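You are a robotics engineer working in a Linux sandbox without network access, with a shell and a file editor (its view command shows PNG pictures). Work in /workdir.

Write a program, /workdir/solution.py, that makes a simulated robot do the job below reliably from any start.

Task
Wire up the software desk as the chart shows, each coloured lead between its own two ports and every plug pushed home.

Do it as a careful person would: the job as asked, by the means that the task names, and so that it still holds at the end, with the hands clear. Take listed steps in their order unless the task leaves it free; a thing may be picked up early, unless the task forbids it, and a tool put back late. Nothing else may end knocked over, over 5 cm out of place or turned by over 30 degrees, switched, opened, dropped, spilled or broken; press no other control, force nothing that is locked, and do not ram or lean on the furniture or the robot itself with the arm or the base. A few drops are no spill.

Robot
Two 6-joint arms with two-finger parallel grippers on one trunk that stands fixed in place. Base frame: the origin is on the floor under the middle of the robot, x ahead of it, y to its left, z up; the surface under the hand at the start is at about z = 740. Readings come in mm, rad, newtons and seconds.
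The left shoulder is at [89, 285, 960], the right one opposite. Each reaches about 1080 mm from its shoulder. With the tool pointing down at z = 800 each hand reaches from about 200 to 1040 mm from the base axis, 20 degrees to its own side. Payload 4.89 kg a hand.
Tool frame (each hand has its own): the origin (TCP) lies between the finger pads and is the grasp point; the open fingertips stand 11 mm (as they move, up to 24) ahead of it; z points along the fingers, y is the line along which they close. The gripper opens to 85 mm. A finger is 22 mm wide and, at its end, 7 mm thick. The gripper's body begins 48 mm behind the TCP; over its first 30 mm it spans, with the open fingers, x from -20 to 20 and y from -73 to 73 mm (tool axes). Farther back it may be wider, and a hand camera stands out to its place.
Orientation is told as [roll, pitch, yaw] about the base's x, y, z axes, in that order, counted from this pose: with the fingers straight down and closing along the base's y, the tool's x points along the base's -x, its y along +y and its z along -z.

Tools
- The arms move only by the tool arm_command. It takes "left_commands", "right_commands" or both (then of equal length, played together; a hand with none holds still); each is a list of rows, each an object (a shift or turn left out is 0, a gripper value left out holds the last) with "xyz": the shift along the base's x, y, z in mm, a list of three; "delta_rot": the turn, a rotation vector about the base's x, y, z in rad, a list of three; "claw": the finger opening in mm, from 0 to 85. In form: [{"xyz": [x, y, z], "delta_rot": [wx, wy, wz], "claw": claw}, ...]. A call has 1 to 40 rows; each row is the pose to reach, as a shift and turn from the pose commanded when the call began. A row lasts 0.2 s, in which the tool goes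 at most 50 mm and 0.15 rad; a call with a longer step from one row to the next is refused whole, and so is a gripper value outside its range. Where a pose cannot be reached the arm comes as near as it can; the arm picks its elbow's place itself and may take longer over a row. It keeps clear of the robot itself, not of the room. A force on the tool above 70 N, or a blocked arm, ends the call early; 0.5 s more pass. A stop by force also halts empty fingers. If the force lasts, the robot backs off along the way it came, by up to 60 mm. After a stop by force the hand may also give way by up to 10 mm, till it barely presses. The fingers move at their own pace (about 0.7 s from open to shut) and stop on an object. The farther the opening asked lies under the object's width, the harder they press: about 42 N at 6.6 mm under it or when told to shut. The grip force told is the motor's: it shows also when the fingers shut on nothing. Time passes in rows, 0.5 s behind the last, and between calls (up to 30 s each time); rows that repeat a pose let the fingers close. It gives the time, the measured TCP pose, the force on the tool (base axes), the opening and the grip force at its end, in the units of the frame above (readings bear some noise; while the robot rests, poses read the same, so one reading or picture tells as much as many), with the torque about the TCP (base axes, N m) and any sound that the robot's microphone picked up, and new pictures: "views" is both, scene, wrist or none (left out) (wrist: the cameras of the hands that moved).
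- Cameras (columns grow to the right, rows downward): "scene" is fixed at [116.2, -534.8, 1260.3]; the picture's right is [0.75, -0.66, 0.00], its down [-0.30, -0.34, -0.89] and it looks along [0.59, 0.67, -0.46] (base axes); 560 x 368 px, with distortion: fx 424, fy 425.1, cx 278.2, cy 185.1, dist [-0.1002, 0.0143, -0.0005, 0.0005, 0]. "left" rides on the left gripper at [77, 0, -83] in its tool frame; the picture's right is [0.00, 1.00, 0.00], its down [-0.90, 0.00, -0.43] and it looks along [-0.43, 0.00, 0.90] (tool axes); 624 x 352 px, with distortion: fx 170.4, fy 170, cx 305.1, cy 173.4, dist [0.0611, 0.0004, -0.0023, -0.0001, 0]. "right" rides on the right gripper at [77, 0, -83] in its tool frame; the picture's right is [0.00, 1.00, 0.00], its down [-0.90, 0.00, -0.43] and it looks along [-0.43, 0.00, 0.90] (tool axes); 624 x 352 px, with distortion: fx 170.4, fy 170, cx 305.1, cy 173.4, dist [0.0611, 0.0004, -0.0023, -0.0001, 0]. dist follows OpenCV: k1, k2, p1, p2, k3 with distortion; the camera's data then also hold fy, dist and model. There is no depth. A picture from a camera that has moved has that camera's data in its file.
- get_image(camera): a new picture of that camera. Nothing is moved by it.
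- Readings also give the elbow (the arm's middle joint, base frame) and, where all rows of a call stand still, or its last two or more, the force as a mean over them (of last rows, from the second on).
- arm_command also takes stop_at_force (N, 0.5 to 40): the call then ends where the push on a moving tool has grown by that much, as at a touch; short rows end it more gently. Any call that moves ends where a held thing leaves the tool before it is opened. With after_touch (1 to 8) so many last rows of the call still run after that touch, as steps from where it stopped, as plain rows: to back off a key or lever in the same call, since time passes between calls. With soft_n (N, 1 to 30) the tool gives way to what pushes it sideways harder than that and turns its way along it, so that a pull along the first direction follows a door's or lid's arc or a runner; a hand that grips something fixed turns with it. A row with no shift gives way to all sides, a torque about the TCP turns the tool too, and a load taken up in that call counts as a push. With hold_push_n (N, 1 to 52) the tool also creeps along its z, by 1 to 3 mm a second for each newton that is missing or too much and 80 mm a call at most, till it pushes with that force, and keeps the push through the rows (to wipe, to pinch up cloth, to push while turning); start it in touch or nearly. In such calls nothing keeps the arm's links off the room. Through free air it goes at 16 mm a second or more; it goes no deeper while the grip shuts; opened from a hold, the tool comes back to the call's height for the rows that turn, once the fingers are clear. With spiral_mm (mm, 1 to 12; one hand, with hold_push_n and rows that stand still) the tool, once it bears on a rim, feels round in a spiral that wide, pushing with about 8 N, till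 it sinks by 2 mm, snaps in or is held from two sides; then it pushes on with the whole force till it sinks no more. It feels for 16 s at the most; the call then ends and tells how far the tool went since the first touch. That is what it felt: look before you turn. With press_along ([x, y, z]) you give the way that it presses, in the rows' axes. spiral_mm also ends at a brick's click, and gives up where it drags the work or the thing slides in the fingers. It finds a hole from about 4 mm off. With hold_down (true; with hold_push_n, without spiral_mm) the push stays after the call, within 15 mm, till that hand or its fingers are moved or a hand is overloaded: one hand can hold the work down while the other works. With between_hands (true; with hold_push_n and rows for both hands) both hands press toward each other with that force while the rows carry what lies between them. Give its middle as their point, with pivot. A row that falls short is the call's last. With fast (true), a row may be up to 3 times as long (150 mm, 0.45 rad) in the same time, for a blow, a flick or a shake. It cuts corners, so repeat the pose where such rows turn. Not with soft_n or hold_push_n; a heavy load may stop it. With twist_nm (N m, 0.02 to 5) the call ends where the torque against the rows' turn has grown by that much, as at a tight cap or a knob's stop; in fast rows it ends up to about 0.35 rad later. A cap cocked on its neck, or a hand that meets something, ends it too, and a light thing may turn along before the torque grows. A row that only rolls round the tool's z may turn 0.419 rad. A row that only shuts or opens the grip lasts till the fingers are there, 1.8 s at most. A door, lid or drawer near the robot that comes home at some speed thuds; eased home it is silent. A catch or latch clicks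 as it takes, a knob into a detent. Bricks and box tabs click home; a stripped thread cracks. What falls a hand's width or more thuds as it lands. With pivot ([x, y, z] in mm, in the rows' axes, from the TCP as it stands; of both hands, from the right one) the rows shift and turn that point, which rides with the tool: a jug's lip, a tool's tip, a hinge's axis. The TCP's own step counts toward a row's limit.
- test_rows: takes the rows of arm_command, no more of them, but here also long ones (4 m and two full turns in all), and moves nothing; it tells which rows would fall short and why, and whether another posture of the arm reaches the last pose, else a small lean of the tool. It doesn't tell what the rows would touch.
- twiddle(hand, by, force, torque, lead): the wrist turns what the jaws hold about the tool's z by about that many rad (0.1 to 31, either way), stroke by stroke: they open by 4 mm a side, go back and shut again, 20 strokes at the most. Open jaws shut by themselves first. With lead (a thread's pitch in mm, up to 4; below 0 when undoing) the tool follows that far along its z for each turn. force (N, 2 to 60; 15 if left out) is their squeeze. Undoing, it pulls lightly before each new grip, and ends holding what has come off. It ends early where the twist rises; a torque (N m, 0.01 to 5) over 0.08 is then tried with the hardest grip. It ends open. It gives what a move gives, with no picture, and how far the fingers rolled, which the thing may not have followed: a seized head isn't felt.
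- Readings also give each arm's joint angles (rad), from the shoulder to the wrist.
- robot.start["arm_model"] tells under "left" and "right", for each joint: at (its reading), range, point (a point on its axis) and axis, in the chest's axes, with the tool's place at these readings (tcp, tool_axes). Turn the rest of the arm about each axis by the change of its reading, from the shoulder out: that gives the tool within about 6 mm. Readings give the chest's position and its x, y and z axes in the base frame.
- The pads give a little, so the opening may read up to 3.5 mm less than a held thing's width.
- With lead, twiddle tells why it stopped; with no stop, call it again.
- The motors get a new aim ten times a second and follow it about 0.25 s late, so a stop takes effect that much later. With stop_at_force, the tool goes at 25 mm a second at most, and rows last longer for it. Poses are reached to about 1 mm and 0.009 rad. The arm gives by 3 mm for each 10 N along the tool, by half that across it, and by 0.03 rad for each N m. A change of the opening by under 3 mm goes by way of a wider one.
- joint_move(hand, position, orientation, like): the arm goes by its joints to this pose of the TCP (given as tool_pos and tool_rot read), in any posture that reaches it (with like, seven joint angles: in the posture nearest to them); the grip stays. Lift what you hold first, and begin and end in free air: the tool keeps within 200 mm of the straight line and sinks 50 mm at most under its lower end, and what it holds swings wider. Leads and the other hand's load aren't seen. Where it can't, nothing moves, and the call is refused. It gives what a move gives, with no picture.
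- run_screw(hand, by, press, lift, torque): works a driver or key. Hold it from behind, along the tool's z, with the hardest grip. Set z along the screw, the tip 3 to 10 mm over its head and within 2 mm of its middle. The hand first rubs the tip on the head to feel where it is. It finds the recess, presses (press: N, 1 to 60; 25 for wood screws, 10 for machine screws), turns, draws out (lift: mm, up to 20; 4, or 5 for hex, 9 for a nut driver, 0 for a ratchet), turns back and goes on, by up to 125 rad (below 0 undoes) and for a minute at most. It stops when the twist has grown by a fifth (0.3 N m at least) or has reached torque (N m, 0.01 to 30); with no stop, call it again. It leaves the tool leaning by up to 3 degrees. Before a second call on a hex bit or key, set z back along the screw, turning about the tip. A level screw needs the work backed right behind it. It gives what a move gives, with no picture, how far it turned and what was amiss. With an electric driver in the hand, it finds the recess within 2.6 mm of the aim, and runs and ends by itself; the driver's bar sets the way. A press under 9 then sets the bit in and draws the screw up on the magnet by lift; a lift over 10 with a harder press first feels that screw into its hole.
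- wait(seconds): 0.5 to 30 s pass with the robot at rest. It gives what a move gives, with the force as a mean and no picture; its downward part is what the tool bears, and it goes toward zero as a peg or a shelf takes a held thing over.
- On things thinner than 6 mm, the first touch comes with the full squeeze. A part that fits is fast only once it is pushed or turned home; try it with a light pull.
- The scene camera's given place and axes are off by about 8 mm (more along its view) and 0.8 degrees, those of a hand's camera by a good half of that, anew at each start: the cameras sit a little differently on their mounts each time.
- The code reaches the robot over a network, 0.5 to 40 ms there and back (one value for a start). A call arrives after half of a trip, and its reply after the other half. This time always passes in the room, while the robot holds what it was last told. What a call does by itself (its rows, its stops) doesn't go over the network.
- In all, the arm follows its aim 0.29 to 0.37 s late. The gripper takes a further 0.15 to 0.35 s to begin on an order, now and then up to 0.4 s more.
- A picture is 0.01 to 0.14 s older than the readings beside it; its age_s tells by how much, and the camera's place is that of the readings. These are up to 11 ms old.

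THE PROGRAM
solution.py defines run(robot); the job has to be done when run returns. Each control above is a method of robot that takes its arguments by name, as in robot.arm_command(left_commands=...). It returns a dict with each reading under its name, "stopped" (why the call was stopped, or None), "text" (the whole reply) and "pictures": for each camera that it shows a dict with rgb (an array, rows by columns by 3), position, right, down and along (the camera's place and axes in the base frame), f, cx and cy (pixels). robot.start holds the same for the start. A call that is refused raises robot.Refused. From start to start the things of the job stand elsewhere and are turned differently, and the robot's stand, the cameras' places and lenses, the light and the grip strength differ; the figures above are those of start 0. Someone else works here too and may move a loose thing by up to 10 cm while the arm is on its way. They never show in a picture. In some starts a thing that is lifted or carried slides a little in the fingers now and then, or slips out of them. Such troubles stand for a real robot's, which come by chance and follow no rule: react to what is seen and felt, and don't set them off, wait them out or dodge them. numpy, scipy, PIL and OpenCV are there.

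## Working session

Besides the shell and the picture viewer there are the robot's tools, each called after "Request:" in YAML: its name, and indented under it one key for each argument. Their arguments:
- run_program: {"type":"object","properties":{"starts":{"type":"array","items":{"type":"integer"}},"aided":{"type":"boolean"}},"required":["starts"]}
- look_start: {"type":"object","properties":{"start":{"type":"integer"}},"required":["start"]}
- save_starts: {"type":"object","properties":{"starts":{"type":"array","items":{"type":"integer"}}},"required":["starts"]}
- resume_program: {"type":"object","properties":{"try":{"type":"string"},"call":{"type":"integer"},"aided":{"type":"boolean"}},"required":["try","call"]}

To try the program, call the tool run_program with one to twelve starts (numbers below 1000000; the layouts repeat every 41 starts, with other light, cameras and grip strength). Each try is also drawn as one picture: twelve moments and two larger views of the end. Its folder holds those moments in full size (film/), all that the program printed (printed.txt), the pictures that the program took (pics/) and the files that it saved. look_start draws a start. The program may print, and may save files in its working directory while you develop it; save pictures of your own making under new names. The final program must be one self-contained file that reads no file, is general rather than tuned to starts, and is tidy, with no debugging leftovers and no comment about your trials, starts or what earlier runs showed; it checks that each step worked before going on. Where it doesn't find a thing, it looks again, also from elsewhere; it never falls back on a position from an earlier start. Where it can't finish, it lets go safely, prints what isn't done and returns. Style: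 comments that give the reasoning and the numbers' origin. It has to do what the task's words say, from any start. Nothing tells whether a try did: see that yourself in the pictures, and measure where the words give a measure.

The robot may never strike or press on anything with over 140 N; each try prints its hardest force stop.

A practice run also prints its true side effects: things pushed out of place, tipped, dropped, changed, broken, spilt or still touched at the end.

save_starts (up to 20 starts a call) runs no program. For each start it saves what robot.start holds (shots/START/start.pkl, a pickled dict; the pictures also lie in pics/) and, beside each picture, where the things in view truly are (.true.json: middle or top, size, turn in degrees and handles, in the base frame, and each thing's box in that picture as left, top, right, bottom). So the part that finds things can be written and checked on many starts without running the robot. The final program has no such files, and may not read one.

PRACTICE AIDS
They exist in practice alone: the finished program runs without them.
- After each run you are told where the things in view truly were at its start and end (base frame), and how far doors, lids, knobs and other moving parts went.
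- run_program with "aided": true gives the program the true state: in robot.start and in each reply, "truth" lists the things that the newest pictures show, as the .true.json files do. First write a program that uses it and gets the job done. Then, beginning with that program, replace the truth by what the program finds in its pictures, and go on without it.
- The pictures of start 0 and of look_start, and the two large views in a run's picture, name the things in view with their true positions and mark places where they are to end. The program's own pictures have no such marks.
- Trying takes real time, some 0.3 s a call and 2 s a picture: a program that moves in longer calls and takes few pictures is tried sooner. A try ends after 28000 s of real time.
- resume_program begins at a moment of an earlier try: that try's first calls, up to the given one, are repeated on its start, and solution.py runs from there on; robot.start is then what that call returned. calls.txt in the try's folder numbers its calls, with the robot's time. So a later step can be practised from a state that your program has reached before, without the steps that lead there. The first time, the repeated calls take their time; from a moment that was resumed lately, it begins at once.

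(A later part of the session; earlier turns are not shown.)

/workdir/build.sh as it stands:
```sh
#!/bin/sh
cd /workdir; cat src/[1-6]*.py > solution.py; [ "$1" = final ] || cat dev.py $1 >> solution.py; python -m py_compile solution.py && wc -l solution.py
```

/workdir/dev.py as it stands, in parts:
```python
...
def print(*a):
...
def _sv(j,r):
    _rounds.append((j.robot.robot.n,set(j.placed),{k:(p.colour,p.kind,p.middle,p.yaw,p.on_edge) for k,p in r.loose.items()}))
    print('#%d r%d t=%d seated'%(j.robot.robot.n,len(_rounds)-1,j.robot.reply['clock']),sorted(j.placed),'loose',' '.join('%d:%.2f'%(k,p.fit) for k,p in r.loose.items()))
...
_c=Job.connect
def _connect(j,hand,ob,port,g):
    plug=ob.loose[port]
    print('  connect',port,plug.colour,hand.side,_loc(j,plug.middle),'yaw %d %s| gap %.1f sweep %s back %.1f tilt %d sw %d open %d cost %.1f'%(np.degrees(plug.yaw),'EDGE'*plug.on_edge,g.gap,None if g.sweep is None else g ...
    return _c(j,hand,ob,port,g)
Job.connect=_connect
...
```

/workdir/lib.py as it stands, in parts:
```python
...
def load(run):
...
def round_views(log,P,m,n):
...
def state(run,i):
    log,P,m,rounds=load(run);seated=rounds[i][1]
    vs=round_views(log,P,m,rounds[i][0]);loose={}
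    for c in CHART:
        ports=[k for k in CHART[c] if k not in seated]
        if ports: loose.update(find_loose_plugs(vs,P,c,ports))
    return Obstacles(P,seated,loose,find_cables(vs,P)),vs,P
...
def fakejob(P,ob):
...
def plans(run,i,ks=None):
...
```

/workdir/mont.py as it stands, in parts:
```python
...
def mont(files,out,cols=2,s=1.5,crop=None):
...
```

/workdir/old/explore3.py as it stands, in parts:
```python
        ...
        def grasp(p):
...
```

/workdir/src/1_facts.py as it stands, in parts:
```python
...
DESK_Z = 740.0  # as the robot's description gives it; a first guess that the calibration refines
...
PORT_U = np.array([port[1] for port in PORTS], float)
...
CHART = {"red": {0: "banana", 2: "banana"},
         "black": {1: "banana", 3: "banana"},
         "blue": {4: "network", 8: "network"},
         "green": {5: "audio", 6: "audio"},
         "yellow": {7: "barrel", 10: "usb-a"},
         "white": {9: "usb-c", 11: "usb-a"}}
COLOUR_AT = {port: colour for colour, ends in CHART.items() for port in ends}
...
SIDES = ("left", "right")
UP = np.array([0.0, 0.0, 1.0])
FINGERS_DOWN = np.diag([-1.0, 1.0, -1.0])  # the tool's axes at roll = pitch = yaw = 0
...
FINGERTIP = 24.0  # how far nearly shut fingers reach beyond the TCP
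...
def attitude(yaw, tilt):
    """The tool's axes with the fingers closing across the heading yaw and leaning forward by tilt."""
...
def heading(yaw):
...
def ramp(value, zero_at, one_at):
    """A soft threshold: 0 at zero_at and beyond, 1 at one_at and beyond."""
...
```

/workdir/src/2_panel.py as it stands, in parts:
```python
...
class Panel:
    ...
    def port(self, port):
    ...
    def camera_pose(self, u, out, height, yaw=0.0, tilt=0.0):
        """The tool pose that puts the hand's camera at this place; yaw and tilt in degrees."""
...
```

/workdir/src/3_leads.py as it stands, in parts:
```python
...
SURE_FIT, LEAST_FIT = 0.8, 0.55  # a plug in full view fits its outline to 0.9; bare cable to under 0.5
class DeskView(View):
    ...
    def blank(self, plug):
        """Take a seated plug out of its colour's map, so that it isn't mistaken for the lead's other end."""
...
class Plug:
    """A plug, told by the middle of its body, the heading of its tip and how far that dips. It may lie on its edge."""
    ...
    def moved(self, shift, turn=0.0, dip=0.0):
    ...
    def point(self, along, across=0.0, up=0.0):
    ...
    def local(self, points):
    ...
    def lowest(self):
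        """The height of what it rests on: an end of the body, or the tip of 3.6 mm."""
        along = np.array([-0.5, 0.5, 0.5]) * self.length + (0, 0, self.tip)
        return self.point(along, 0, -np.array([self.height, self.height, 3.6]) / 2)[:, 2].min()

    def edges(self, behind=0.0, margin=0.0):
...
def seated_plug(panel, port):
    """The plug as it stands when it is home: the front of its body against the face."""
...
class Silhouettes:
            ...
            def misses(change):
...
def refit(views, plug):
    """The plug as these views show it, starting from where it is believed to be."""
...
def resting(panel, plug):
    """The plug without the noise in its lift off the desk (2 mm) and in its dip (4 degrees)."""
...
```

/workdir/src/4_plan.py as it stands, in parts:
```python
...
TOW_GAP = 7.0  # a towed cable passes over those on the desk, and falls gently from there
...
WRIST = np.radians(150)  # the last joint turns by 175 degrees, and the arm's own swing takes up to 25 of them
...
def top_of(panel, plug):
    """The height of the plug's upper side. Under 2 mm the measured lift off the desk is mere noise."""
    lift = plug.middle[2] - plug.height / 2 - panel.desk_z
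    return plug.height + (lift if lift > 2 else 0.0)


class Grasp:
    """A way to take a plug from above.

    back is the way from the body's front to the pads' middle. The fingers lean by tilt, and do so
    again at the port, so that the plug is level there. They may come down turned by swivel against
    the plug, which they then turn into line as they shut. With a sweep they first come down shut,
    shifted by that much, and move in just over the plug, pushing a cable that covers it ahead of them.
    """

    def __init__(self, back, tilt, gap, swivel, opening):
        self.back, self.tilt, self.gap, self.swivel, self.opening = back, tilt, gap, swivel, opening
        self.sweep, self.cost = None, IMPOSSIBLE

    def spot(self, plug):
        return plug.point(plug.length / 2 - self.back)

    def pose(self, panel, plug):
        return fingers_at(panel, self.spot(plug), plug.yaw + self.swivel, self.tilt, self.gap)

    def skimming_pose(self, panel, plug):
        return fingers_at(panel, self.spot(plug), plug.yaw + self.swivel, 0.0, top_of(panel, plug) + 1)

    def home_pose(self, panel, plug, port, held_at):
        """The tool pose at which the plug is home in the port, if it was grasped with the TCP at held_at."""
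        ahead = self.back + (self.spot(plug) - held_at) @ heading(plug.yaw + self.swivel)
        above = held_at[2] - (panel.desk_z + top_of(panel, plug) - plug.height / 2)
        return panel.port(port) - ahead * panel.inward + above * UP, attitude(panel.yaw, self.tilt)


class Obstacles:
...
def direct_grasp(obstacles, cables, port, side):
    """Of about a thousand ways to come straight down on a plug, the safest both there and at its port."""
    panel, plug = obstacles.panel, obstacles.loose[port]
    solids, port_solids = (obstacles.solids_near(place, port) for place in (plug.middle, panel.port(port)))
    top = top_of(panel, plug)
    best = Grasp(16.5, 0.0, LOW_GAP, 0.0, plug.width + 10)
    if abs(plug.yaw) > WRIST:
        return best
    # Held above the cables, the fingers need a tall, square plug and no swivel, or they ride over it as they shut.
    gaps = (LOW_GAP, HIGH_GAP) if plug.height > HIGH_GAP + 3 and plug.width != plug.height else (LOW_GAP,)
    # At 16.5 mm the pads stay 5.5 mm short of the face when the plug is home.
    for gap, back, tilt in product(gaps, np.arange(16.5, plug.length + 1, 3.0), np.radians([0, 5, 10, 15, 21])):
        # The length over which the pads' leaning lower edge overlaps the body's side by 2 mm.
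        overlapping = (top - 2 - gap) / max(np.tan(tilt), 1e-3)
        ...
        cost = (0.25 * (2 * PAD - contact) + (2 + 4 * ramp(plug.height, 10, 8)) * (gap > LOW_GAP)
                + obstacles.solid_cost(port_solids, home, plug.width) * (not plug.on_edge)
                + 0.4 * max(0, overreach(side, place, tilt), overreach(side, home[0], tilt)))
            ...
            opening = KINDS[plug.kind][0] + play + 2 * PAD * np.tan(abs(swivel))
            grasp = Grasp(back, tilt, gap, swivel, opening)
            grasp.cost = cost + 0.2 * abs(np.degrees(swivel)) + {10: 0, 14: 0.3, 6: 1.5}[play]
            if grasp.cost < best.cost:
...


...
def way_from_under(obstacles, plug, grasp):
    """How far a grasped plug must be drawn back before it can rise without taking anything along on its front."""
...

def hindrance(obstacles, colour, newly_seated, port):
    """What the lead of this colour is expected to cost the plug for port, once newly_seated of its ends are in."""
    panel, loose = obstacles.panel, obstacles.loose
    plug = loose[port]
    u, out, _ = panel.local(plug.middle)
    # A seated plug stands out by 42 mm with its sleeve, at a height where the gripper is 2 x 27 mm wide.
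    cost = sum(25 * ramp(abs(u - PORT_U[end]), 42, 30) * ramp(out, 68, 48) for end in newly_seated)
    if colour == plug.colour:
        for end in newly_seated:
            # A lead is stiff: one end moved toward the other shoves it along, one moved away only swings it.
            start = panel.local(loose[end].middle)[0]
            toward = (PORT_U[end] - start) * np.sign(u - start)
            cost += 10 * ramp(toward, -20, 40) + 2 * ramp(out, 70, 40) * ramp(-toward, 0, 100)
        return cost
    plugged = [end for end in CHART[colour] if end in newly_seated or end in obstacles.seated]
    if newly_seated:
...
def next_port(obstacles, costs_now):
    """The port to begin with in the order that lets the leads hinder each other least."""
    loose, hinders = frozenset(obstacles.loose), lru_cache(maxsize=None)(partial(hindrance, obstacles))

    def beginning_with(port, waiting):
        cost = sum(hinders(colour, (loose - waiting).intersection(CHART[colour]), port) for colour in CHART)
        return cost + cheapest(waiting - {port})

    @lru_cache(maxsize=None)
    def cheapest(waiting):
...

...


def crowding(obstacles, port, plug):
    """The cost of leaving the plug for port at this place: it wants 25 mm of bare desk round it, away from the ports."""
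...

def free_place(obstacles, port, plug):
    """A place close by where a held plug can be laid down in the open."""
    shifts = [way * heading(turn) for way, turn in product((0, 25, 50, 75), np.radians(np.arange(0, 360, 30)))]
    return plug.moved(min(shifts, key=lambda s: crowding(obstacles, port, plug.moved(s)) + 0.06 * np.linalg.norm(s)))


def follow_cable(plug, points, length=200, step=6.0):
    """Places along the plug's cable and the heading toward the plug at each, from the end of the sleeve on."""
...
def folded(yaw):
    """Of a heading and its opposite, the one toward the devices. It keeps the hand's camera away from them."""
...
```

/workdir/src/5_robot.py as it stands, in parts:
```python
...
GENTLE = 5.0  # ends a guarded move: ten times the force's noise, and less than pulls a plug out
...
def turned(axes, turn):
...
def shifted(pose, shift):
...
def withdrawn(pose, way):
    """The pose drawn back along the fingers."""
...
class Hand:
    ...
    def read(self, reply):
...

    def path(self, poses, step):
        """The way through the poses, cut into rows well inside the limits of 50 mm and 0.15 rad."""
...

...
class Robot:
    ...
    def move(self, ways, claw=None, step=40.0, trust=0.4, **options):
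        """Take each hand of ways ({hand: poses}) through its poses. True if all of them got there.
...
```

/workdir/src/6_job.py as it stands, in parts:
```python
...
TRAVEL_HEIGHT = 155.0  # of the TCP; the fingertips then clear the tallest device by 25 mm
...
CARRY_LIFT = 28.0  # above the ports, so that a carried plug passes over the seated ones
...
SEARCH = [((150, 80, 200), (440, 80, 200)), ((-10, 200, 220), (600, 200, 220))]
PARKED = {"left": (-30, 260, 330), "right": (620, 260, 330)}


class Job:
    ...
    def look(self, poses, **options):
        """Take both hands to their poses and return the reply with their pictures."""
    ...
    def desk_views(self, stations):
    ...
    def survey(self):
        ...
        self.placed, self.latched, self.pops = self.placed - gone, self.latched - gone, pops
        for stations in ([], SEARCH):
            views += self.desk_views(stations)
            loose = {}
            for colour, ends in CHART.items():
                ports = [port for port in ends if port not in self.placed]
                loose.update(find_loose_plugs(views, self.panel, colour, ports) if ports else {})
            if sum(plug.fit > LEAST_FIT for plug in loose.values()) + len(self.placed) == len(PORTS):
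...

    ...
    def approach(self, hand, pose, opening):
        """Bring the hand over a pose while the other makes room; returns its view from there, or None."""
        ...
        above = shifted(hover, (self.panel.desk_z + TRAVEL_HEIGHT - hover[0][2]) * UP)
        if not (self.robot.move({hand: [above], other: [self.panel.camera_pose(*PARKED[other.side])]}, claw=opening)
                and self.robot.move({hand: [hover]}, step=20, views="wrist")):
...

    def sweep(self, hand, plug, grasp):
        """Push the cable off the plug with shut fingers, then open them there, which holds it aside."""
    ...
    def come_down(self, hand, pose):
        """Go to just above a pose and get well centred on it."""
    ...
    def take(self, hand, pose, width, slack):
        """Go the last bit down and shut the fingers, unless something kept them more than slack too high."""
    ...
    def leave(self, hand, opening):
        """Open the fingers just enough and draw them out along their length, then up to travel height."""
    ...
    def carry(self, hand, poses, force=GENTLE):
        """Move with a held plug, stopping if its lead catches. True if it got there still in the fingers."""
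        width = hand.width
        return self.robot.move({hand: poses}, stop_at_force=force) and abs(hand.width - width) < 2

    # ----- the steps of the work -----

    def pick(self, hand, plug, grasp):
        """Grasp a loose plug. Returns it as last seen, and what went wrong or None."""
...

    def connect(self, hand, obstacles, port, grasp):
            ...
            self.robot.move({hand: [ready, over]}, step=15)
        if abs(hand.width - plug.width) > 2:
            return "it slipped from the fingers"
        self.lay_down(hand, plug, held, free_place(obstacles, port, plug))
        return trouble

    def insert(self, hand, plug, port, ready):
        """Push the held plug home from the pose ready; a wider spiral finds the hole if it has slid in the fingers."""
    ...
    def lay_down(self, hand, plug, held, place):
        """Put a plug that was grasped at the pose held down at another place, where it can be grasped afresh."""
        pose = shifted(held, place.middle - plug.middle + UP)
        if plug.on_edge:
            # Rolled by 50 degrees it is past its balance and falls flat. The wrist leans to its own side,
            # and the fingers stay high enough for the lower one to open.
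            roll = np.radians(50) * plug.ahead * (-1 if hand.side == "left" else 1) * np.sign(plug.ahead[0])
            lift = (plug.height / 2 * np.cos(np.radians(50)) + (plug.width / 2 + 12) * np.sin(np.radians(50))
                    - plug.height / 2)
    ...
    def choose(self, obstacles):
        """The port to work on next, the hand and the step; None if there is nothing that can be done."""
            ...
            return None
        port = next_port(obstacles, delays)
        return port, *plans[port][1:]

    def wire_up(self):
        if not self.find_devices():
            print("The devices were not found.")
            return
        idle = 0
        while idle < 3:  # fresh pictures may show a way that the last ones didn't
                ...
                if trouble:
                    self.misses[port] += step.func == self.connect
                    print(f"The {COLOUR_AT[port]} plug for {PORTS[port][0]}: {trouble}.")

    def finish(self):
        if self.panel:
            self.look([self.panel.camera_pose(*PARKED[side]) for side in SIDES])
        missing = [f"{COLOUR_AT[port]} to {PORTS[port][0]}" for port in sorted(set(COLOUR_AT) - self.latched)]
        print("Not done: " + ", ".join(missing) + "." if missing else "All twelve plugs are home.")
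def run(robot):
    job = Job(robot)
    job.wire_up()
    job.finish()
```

View /workdir/v/a.png

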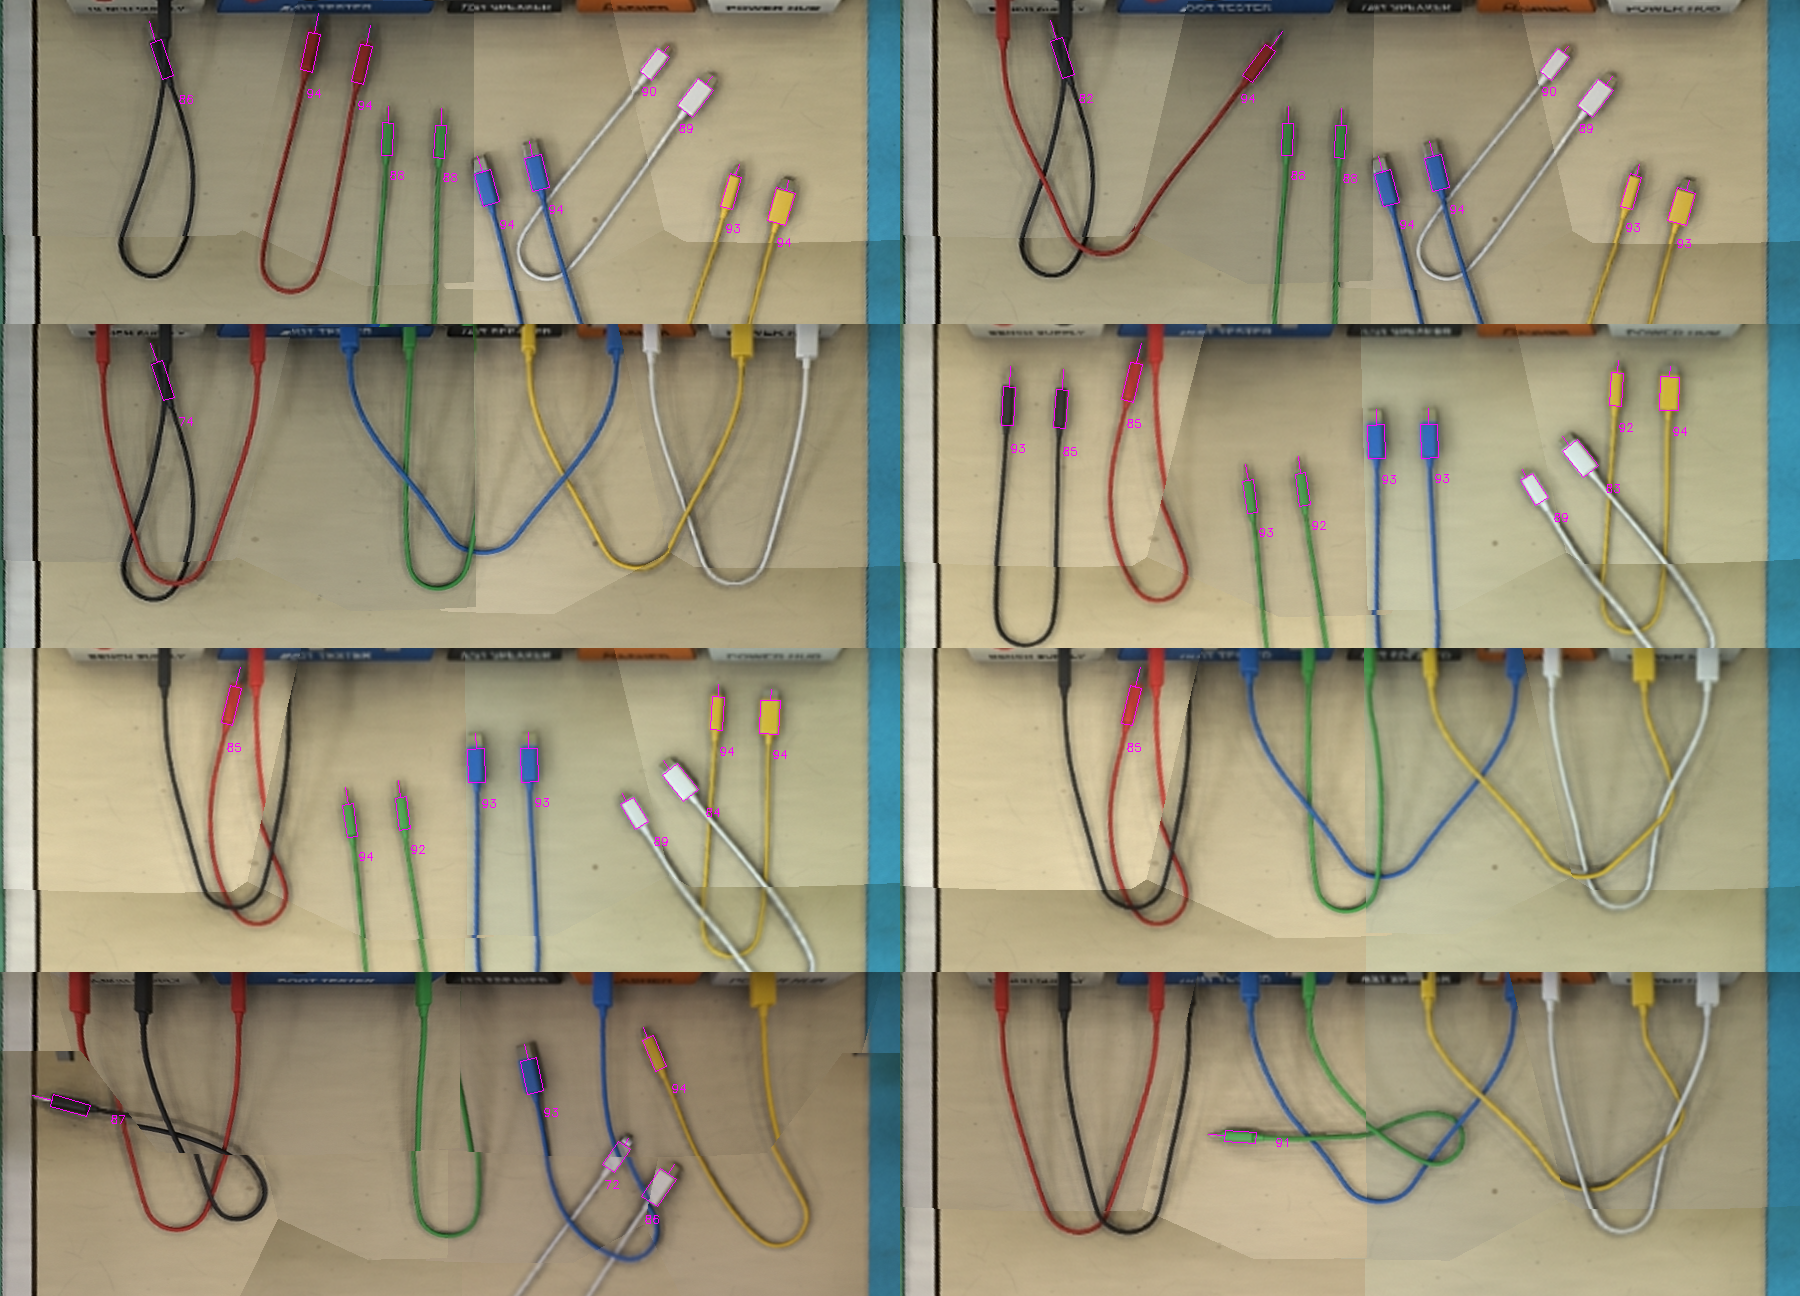

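```bash
cd /workdir && cat > ed.py <<'EOF'
def sub(path, a, b, n=1):
    s=open(path).read()
    assert s.count(a)>=1, (path,a)
    assert n!=1 or s.count(a)==1, (path,a,s.count(a))
    open(path,'w').write(s.replace(a,b))
F,PA,L,P,R,J=['src/1_facts.py','src/2_panel.py','src/3_leads.py','src/4_plan.py','src/5_robot.py','src/6_job.py']
EOF
python - <<'EOF'
exec(open('ed.py').read())
sub(L,'''        along = np.array([-0.5, 0.5, 0.5]) * self.length + (0, 0, self.tip)
        return self.point(along, 0, -np.array([self.height, self.height, 3.6]) / 2)[:, 2].min()
''','''        slope, half = np.sin(self.dip), self.length / 2
        return self.middle[2] - max(half * abs(slope) + self.height / 2, (half + self.tip) * slope + 3.6 / 2)
''')
sub(P,'''    """The height of the plug's upper side. Under 2 mm the measured lift off the desk is mere noise."""
    lift = plug.middle[2] - plug.height / 2 - panel.desk_z
    return plug.height + (lift if lift > 2 else 0.0)
''','''    return plug.middle[2] + plug.height / 2 - panel.desk_z
''')
sub(P,'''    again at the port, so that the plug is level there. They may come down turned by swivel against
    the plug, which they then turn into line as they shut. With a sweep they first come down shut,
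    shifted by that much, and move in just over the plug, pushing a cable that covers it ahead of them.
''','''    again at the port, more by the plug's dip, so that it is level there. They may come down turned by
    swivel against the plug, which they then turn into line as they shut. With a sweep they first come
    down shut, shifted by that much, and move in just over the plug, pushing a cable off it.
''')
sub(P,'''        ahead = self.back + (self.spot(plug) - held_at) @ heading(plug.yaw + self.swivel)
        above = held_at[2] - (panel.desk_z + top_of(panel, plug) - plug.height / 2)
        return panel.port(port) - ahead * panel.inward + above * UP, attitude(panel.yaw, self.tilt)
''','''        along, _, up = (held_at - self.spot(plug)) @ plug.moved(0, self.swivel).axes
        return panel.port(port) + (along - self.back) * panel.inward + up * UP, attitude(panel.yaw, self.tilt + plug.dip)
''')
sub(P,'''    if abs(plug.yaw) > WRIST:
        return best
''','''    # One that points at the robot is taken with the hand the other way round, only to be turned.
    backward = abs(plug.yaw) > WRIST
    tilts = np.radians([0] if backward else [0, 5, 10, 15, 21])
''')
sub(P,'''np.arange(16.5, plug.length + 1, 3.0), np.radians([0, 5, 10, 15, 21])):''','''np.arange(16.5, plug.length + 1, 3.0), tilts):''')
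sub(P,'''home, plug.width) * (not plug.on_edge)''','''home, plug.width) * (not plug.on_edge and not backward)''')
sub(P,'''            grasp = Grasp(back, tilt, gap, swivel, opening)
''','''            grasp = Grasp(back, tilt, gap, swivel + np.pi * backward, opening)
''')
sub(P,'''def hindrance(obstacles, colour, newly_seated, port):
    """What the lead of this colour is expected to cost the plug for port, once newly_seated of its ends are in."""
    panel, loose = obstacles.panel, obstacles.loose
    plug = loose[port]
    u, out, _ = panel.local(plug.middle)
    # A seated plug stands out by 42 mm with its sleeve, at a height where the gripper is 2 x 27 mm wide.
    cost = sum(25 * ramp(abs(u - PORT_U[end]), 42, 30) * ramp(out, 68, 48) for end in newly_seated)
    if colour == plug.colour:
        for end in newly_seated:
            # A lead is stiff: one end moved toward the other shoves it along, one moved away only swings it.
            start = panel.local(loose[end].middle)[0]
            toward = (PORT_U[end] - start) * np.sign(u - start)
            cost += 10 * ramp(toward, -20, 40) + 2 * ramp(out, 70, 40) * ramp(-toward, 0, 100)
        return cost
''','''def closing_in(obstacles, end, plug):
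    """How far the plug for the port end moves sideways toward this plug when it is seated."""
    start, u = (obstacles.panel.local(each.middle)[0] for each in (obstacles.loose[end], plug))
    return (PORT_U[end] - start) * np.sign(u - start)


def burial(obstacles, end, plug):
    """How surely (0 to 1) seating the plug for the port end leaves this one where the gripper can't get at it."""
    u, out, _ = obstacles.panel.local(plug.middle)
    if COLOUR_AT[end] == plug.colour:
        # A lead is stiff: its other end comes along by up to half the way, unless the two are drawn apart.
        drawn_in = max(obstacles.panel.local(obstacles.loose[end].middle)[1] - 16, 0)
        out -= drawn_in * (0.1 + 0.45 * ramp(closing_in(obstacles, end, plug), -130, 0))
    # A seated plug stands out by 42 mm with its sleeve, at a height where the gripper is 2 x 27 mm wide.
    return ramp(abs(u - PORT_U[end]), 42, 30) * ramp(out, 68, 48)


def hindrance(obstacles, colour, newly_seated, plug):
    """What the lead of this colour is expected to cost a loose plug, once newly_seated of its ends are in."""
    panel, loose = obstacles.panel, obstacles.loose
    out = panel.local(plug.middle)[1]
    cost = sum(14 * burial(obstacles, end, plug) for end in newly_seated)  # it has to be moved away first
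    if colour == plug.colour:
        for end in newly_seated:
            # One end moved toward the other shoves it along; moved away, it only swings it.
            toward = closing_in(obstacles, end, plug)
            cost += 10 * ramp(toward, -20, 40) + 2 * ramp(out, 70, 40) * ramp(-toward, 0, 100)
        return cost
''')
sub(P,'''    loose, hinders = frozenset(obstacles.loose), lru_cache(maxsize=None)(partial(hindrance, obstacles))

    def beginning_with(port, waiting):
        cost = sum(hinders(colour, (loose - waiting).intersection(CHART[colour]), port) for colour in CHART)
        return cost + cheapest(waiting - {port})
''','''    loose, hinders = frozenset(obstacles.loose), lru_cache(maxsize=None)(partial(hindrance, obstacles))

    def beginning_with(port, waiting):
        done, plug = loose - waiting, obstacles.loose[port]
        return sum(hinders(colour, done.intersection(CHART[colour]), plug) for colour in CHART) + cheapest(waiting - {port})
''')
sub(P,'''def free_place(obstacles, port, plug):
    """A place close by where a held plug can be laid down in the open."""
    shifts = [way * heading(turn) for way, turn in product((0, 25, 50, 75), np.radians(np.arange(0, 360, 30)))]
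    return plug.moved(min(shifts, key=lambda s: crowding(obstacles, port, plug.moved(s)) + 0.06 * np.linalg.norm(s)))
''','''def free_place(obstacles, port, plug, next_in=None):
    """A place close by where a held plug can be laid down in the open, also once the port next_in has its plug."""
    turn = 0.0
    if abs(plug.yaw) > WRIST:  # a quarter turn, the way that straightens its cable
        trail = follow_cable(plug, obstacles.cables[plug.colour])
        turn = np.copysign(np.pi / 2, trail[-1][1] - plug.yaw if trail else -plug.yaw)

    def cost(place):
        later = 0.0 if next_in is None else hindrance(obstacles, COLOUR_AT[next_in], {next_in}, place)
        return crowding(obstacles, port, place) + later + 0.06 * np.linalg.norm(place.middle - plug.middle)

    ways = product((0, 25, 50, 75, 100), np.radians(np.arange(0, 360, 30)))
    return min((plug.moved(way * heading(yaw), turn) for way, yaw in ways), key=cost)
''')
EOF
python - <<'EOF'
exec(open('/workdir/lib.py').read())
log,P,m,rounds=load('016_start8')
print(P.pose)
EOF
```

```text
[ 8.80091102e+02  3.87367415e+02  7.40082160e+02 -2.67831338e-04]
```

View /workdir/runs/016_start8/film.png

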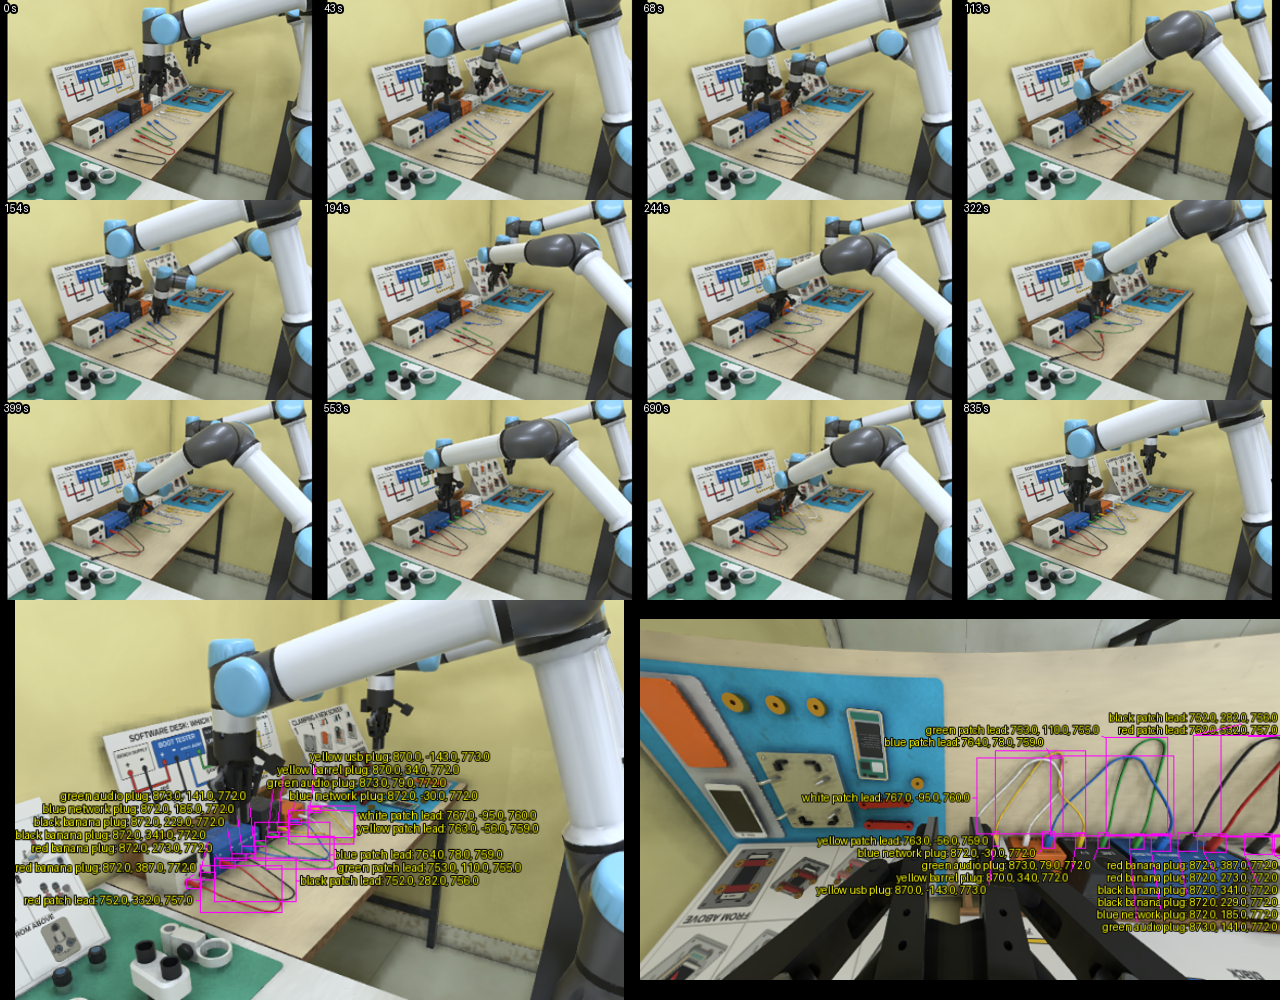

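```bash
cd /workdir && python - <<'EOF'
exec(open('/workdir/lib.py').read())
seen={}
for run in ['016_start8','016_start0','016_start1','016_start5']:
    log,P,m,rounds=load(run)
    print(run,P.pose.round())
    for r in log[:12]:
        for t in r.get('truth',[]) or []:
            if 'plug' not in t['name'] and 'lead' not in t['name']: seen[(run,t['name'])]=t
for k,t in seen.items():
    if k[0]=='016_start8' or 'scope' in k[1]: print(k,{a:b for a,b in t.items() if a in('centre','size','top')})
EOF
cat start0/pics/000_left.json | head -30; ls shots | head -3
```

```text
016_start8 [880. 387. 740.  -0.]
016_start0 [779. 337. 740.   0.]
016_start1 [830. 287. 740.  -0.]
016_start5 [830. 338. 740.  -0.]
{"position": [565.3, 409.4, 1163.0], "right": [0.0003, 1.0, -0.0002], "down": [0.9026, -0.0002, 0.4305], "along": [0.4305, -0.0003, -0.9026], "f": 170.4, "cx": 305.1, "cy": 173.4, "fy": 170.0, "dist": [0.0611, 0.0004, -0.0023, -0.0001, 0], "model": "radial", "age_s": 0.041}0
1
10
```

```bash
cd /workdir && python - <<'EOF'
exec(open('/workdir/lib.py').read())
log,P,m,rounds=load('016_start8')
vs=round_views(log,P,m,rounds[0][0])
ims=[]
for v in (vs[0],vs[2],vs[4]):
    print(np.round(P.local(v.place)));ims.append(cv2.resize(v.rgb[:,:,::-1],None,fx=1.5,fy=1.5))
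mont(ims,'v/a.png',2,1)
EOF
```

```text
[149. 281. 255.]
[ 40. 111. 254.]
[209. 148. 255.]
```

View /workdir/v/a.png

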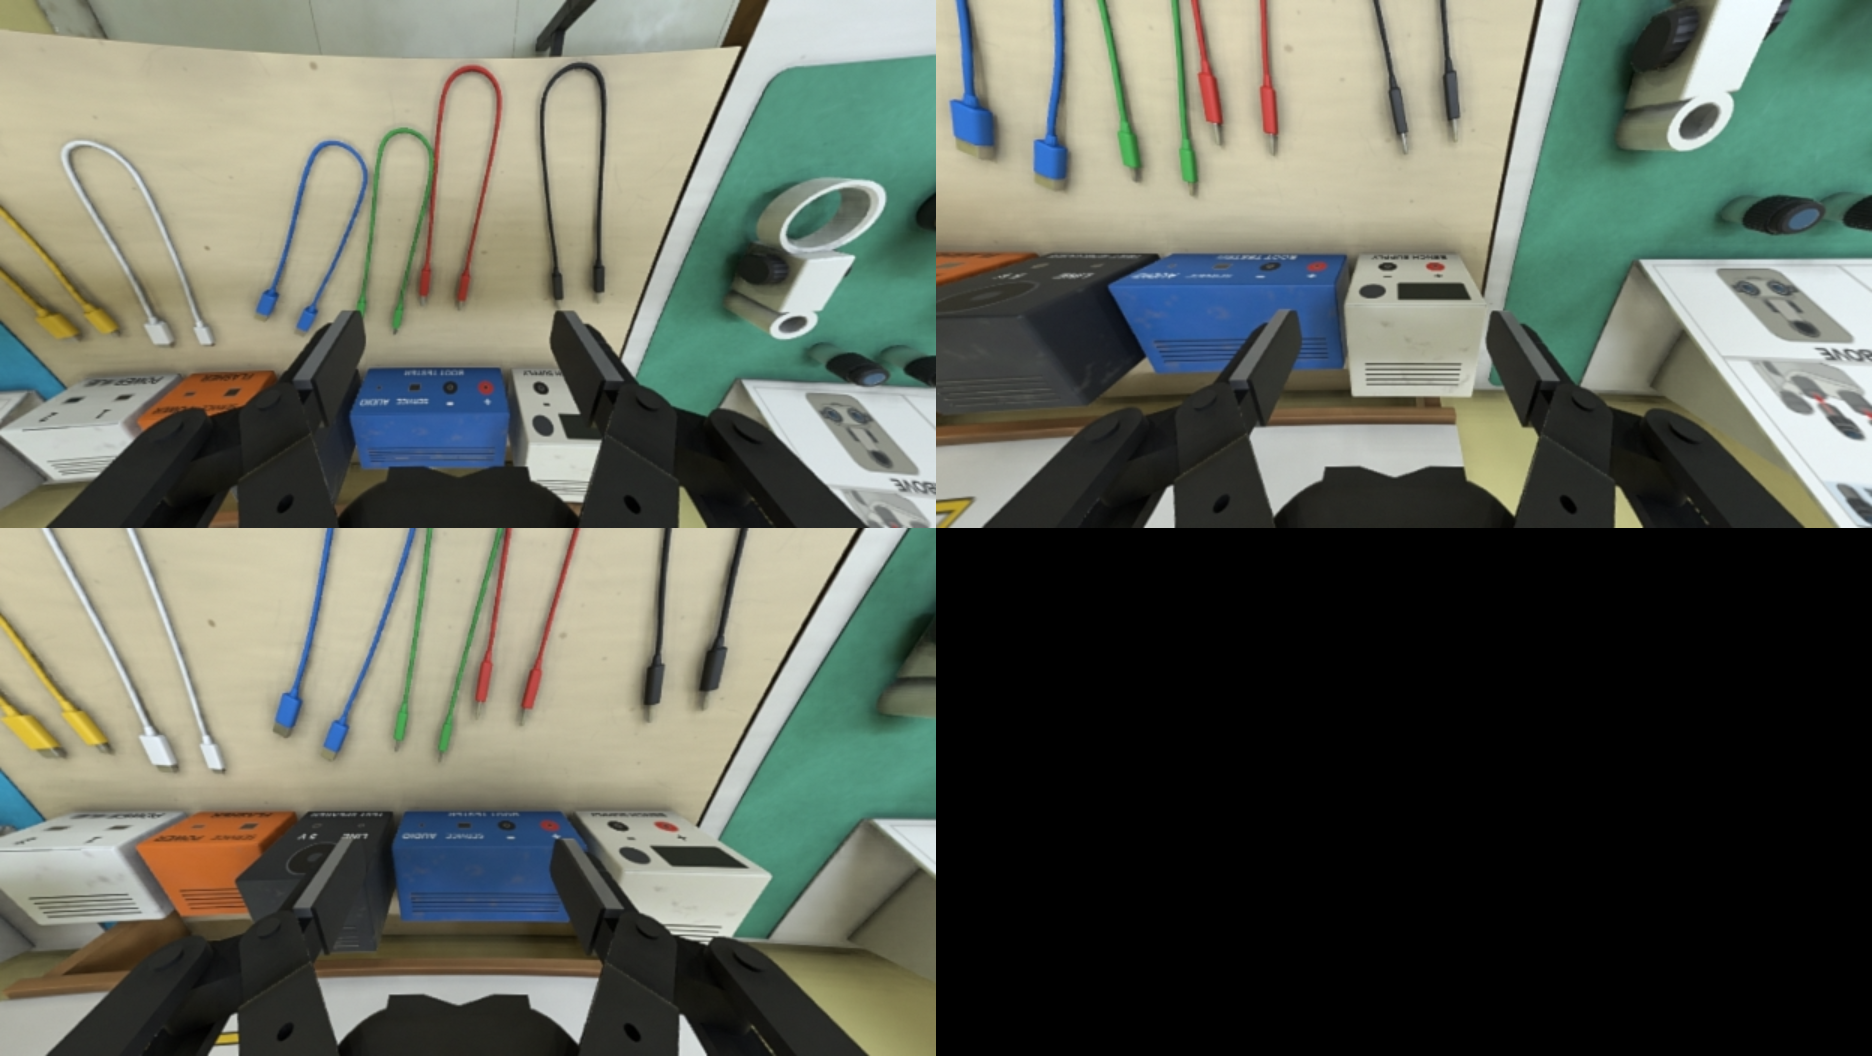

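```bash
cd /workdir && grep -h "^The " runs/01[3-6]_*/dev.txt | sed 's/.*: //; s/[0-9.]* mm/N mm/' | sort | uniq -c | sort -rn; python - <<'EOF'
exec(open('ed.py').read())
sub(J,'''PARKED = {"left": (-30, 260, 330), "right": (620, 260, 330)}
''','''# An idle hand waits high up on its own side, out of the other's reach.
PARKED = {side: (np.array([520.0, y, DESK_Z + 340]), FINGERS_DOWN) for side, y in zip(SIDES, (480, -480))}
''')
sub(J,'''other: [self.panel.camera_pose(*PARKED[other.side])]}''','''other: [PARKED[other.side]]}''')
sub(J,'''        if self.panel:
            self.look([self.panel.camera_pose(*PARKED[side]) for side in SIDES])
''','''        self.look(PARKED.values())
''')
sub(J,'''        for stations in ([], SEARCH):
            views += self.desk_views(stations)
            loose = {}
''','''        for stations in ([], SEARCH):
            views += self.desk_views(stations)
            for view, port in product(views, self.placed):
                view.blank(seated_plug(self.panel, port))
            loose = {}
''')
sub(J,'''abs(hand.width - width) < 2
''','''hand.width > 0.65 * width
''')
s=open(J).read()
a=s.index('    def pick(self');b=s.index('    def insert(self')
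s=s[:a]+'''    def pick(self, hand, port, plug, grasp):
        """Grasp a loose plug. Returns it as last seen, and what went wrong or None."""
        panel = self.panel
        view = self.approach(hand, grasp.pose(panel, plug), grasp.opening)
        if view is None:
            return plug, "the hand did not get over it"
        seen = resting(panel, refit([view], plug))
        moved = np.linalg.norm((seen.middle - plug.middle)[:2]) > 5
        # The hand's own shadow can hide a plug, so one that is found there a second time is trusted.
        if (seen.fit < 0.25 or moved and seen.fit > SURE_FIT) and not self.misses[port]:
            return plug, "it no longer lay where it was seen"
        plug = seen if seen.fit > plug.fit - 0.05 and not moved else plug
        pose = grasp.pose(panel, plug)
        in_place = self.come_down(hand, pose) if grasp.sweep is None else self.sweep(hand, plug, grasp)
        if not (in_place and self.take(hand, pose, plug.width, top_of(panel, plug) - grasp.gap - 2)):
            return plug, "something was in the fingers' way"
        # The pads read a plug's width to 0.4 mm, and a cable caught beside it adds 2 mm or more. Where no
        # cable is near, a square body may read up to its diagonal, as its lead's twist can roll it.
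        excess = 0.42 * plug.width if plug.width == plug.height and grasp.cost < 5 else 1.2
        if -1.2 < hand.width - plug.width < excess:
            return plug, None
        if abs(hand.width - plug.height) < 1.2:  # the pictures were wrong about the side it lies on
            middle = plug.middle + (plug.width - plug.height) / 2 * UP
            return Plug(plug.colour, plug.kind, middle, plug.yaw, not plug.on_edge, plug.dip), None
        return plug, f"the fingers closed on {hand.width} mm"

    def connect(self, hand, obstacles, port, grasp, next_in=None):
        """Take a loose plug and push it home in its port. Returns what went wrong, or None.

        It is laid down in the open instead if it can't go in as it is held, or is to make room at the port next_in.
        """
        panel = self.panel
        plug, trouble = self.pick(hand, port, obstacles.loose[port], grasp)
        self.misses[port] = self.misses[port] + 1 if trouble else 0
        if trouble:
            return trouble
        held = hand.pose
        home = grasp.home_pose(panel, plug, port, hand.place)
        ready = shifted(home, -(plug.tip + 5) * panel.inward)
        over = shifted(ready, CARRY_LIFT * UP - 12 * panel.inward)
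        freed = shifted(withdrawn(held, 2), -way_from_under(obstacles, plug, grasp) * plug.ahead)
        lifted = withdrawn(freed, over[0][2] - freed[0][2])
        # It is turned toward the devices only when far enough out for its tip to pass their faces.
        turned_in = lifted[0] - max(0, panel.local(over[0])[1] + 10 - panel.local(lifted[0])[1]) * panel.inward, home[1]
        if not self.carry(hand, [withdrawn(held, 2), freed, lifted]):
            trouble = "its lead caught as it was lifted"
        elif next_in is None and not plug.on_edge and abs(grasp.swivel) < np.pi / 2:
            if not self.carry(hand, [turned_in, over]):
                trouble = "its lead caught on the way"
            elif self.insert(hand, plug, port, ready):
                return None
            else:
                trouble = "it did not snap home"
                self.robot.move({hand: [ready, over]}, step=15)
        if not hand.holds(plug):
            return "it slipped from the fingers"
        self.lay_down(hand, plug, held, free_place(obstacles, port, plug, next_in))
        return trouble

'''+s[b:]
open(J,'w').write(s)
sub(J,'''            if abs(hand.width - plug.width) > 2:
                return False
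''','''            if not hand.holds(plug):
                return False
''')
sub(J,'''        pose = shifted(held, place.middle - plug.middle + UP)
''','''        turn = (place.yaw - plug.yaw) * UP
        pose = place.middle + turned(held[0] - plug.middle, turn) + UP, turned(held[1], turn)
''')
sub(J,'''            roll = np.radians(50) * plug.ahead * (-1 if hand.side == "left" else 1) * np.sign(plug.ahead[0])
''','''            roll = np.radians(50) * heading(folded(place.yaw)) * (-1 if hand.side == "left" else 1)
''')
sub(J,'''        if abs(hand.width - plug.width) > 2:
            self.placed.discard(port)
''','''        if not hand.holds(plug):
            self.placed.discard(port)
''')
sub(J,'''        port = next_port(obstacles, delays)
        return port, *plans[port][1:]
''','''        port = next_port(obstacles, delays)
        for other in delays if plans[port][2].func == self.connect else ():
            # A plug that this one would bury is moved first, while that is still easy.
            if other != port and self.tries[other] < 3 and burial(obstacles, port, obstacles.loose[other]) > 0.3:
                _, hand, step = plans[other]
                return other, hand, partial(step, next_in=port) if step.func == self.connect else step
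        return port, *plans[port][1:]
''')
sub(J,'''                    self.misses[port] += step.func == self.connect
''','')
sub(J,'''    def finish(self):
''','''    def let_go(self):
        """Lower what a hand may hold onto the desk, and leave it there."""
        for hand in self.hands:
            if self.panel and self.panel.local(hand.place)[2] < TRAVEL_HEIGHT - 5:
                low = np.append(hand.place[:2], self.panel.desk_z + FINGERTIP + TOW_GAP), hand.pose[1]
                self.robot.move({hand: [low]}, step=4, stop_at_force=GENTLE)
                self.leave(hand, hand.width + 8)

    def finish(self):
''')
sub(J,'''    job.wire_up()
    job.finish()''','''    try:
        job.wire_up()
    except robot.Refused as refusal:
        print(f"The robot refused a move: {refusal}")
        job.let_go()
    job.finish()''')
sub(R,'''    def path(self, poses, step):''','''    def holds(self, plug):
        """Whether the shut fingers are still on the plug's body; its sleeve is 3 mm or more thinner."""
        return self.width > plug.width - 2

    def path(self, poses, step):''')
sub('dev.py','''p.yaw,p.on_edge) for''','''p.yaw,p.on_edge,p.dip) for''')
sub('dev.py','''def _connect(j,hand,ob,port,g):''','''def _connect(j,hand,ob,port,g,next_in=None):''')
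sub('dev.py','''    print('  connect',port,''','''    print('  connect' if next_in is None else '  ASIDE for %d:'%next_in,port,''')
sub('dev.py',"""'EDGE'*plug.on_edge,""","""'EDGE'*plug.on_edge+('DIP%d'%np.degrees(plug.dip))*bool(abs(plug.dip)>.02),""")
sub('dev.py','''_c(j,hand,ob,port,g)''','''_c(j,hand,ob,port,g,next_in)''')
sub('lib.py','''    vs=round_views(log,P,m,rounds[i][0]);loose={}
''','''    vs=round_views(log,P,m,rounds[i][0]);loose={}
    for v in vs:
        for k in seated: v.blank(seated_plug(P,k))
''')
sub('t10.py','''    loose={}
''','''    loose={}
    for v in vs:
        for k in seated: v.blank(seated_plug(P,k))
''')
EOF
cat > t17.py <<'EOF'
exec(open('lib.py').read())
from multiprocessing import Pool
def work(a):
    run,i=a;t=time.time();ob,vs,P=state(run,i);j=fakejob(P,ob);t1=time.time()
    c=j.choose(ob)
    if not c: return '%s %d None'%a
    port,hand,st=c;s='%s %d -> %d %s %s %s  (%.0fs %.0fs)'%(run,i,port,hand.side,st.func.__name__,st.keywords,t1-t,time.time()-t1)
    p=ob.loose.get(port)
    if p: s+=' at %s y%d d%d'%(np.round(P.local(p.middle)),np.degrees(p.yaw),np.degrees(p.dip))
    if st.func.__name__=='connect':
        g=st.args[3];s+=' cost %.1f sw %d'%(g.cost,np.degrees(g.swivel))
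        if st.keywords or g.swivel>1:
            q=free_place(ob,port,p,st.keywords.get('next_in'));s+=' to %s y%d'%(np.round(P.local(q.middle)),np.degrees(q.yaw))
    return s
if __name__=='__main__':
    for s in Pool(2).imap(work,eval(sys.argv[1])): print(s)
EOF
./build.sh && python t17.py "[('016_start%d'%s,0) for s in (0,1,2,5,6,7,8,9,10,11,12,16)]+[('016_start1',11),('016_start10',11),('016_start11',8),('016_start11',17),('016_start12',13)]"
```

```text
     19 there is no room to grasp it.
     19 the fingers closed on N mm.
     10 it did not snap home.
      7 it no longer lay where it was seen.
      3 the hand did not get over it.
      3 the fingers did not close on its cable.
      1 something was in the fingers' way.
1559 solution.py
016_start0 0 -> 3 left connect {}  (23s 3s) at [15. 65.  5.] y-5 d0 cost 0.5 sw 0
016_start1 0 -> 3 left connect {'next_in': 1}  (23s 3s) at [39. 50.  5.] y-21 d0 cost 0.5 sw 0 to [-26.  88.   5.] y-21
016_start2 0 -> 0 left connect {}  (22s 3s) at [94. 48.  5.] y15 d0 cost 0.5 sw 0
016_start5 0 -> 7 right connect {}  (20s 3s) at [491.  26.   5.] y-23 d0 cost 1.7 sw 0
016_start6 0 -> 0 left connect {}  (24s 3s) at [143.  64.   5.] y-25 d0 cost 0.5 sw 0
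016_start7 0 -> 0 left connect {}  (21s 3s) at [ 81. 104.   5.] y-23 d0 cost 0.5 sw 0
016_start8 0 -> 8 right connect {}  (24s 3s) at [364. 109.   6.] y-30 d0 cost 1.1 sw 0
016_start9 0 -> 6 right connect {}  (23s 4s) at [262.  54.   4.] y30 d0 cost 1.2 sw 0
016_start10 0 -> 3 left connect {}  (23s 3s) at [43. 60.  5.] y-3 d0 cost 0.5 sw 0
016_start11 0 -> 0 left connect {}  (24s 3s) at [82. 50.  5.] y-12 d0 cost 0.5 sw 0
016_start12 0 -> 8 right connect {}  (21s 4s) at [358. 124.   6.] y-33 d0 cost 1.1 sw 0
016_start16 0 -> 0 left connect {}  (23s 4s) at [103.  52.   5.] y21 d0 cost 0.5 sw 0
016_start1 11 -> 3 left tow {}  (5s 2s) at [45. 37.  5.] y17 d0
016_start10 11 -> 0 left tow {}  (7s 2s) at [103.  38.   5.] y-13 d0
016_start11 8 -> 3 left connect {}  (23s 3s) at [-32. 101.   8.] y74 d10 cost 0.5 sw 0
016_start11 17 -> 3 left connect {}  (9s 0s) at [-24. 178.   9.] y166 d13 cost 0.0 sw 180 to [-24. 178.   9.] y76
016_start12 13 -> 6 right connect {}  (5s 0s) at [193. 127.   8.] y86 d13 cost 2.4 sw 0
```

```bash
cd /workdir && python - <<'EOF'
exec(open('ed.py').read())
sub(P,'''    def cost(place):
        later = 0.0 if next_in is None else hindrance(obstacles, COLOUR_AT[next_in], {next_in}, place)
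        return crowding(obstacles, port, place) + later + 0.06 * np.linalg.norm(place.middle - plug.middle)
''','''    other, = set(CHART[plug.colour]) - {port}
    other_end = obstacles.loose[other].middle if other in obstacles.loose else obstacles.panel.port(other)

    def cost(place):
        apart = (place.middle - other_end) @ obstacles.panel.along * np.sign(port - other)  # below 0 the lead is crossed
        later = 0.0 if next_in is None else hindrance(obstacles, COLOUR_AT[next_in], {next_in}, place)
        return (crowding(obstacles, port, place) + later + 20 * ramp(apart, 45, 0)
                + 0.06 * np.linalg.norm(place.middle - plug.middle))
''')
sub(P,'''-plug.yaw)

    other, =''','''-plug.yaw)
    other, =''')
EOF
./build.sh && python t17.py "[('016_start1',0),('016_start11',17)]"
```

```text
1563 solution.py
016_start1 0 -> 3 left connect {'next_in': 1}  (21s 3s) at [39. 50.  5.] y-21 d0 cost 0.5 sw 0 to [64. 94.  5.] y-21
016_start11 17 -> 3 left connect {}  (9s 0s) at [-24. 178.   9.] y166 d13 cost 0.0 sw 180 to [-24. 178.   9.] y76
```

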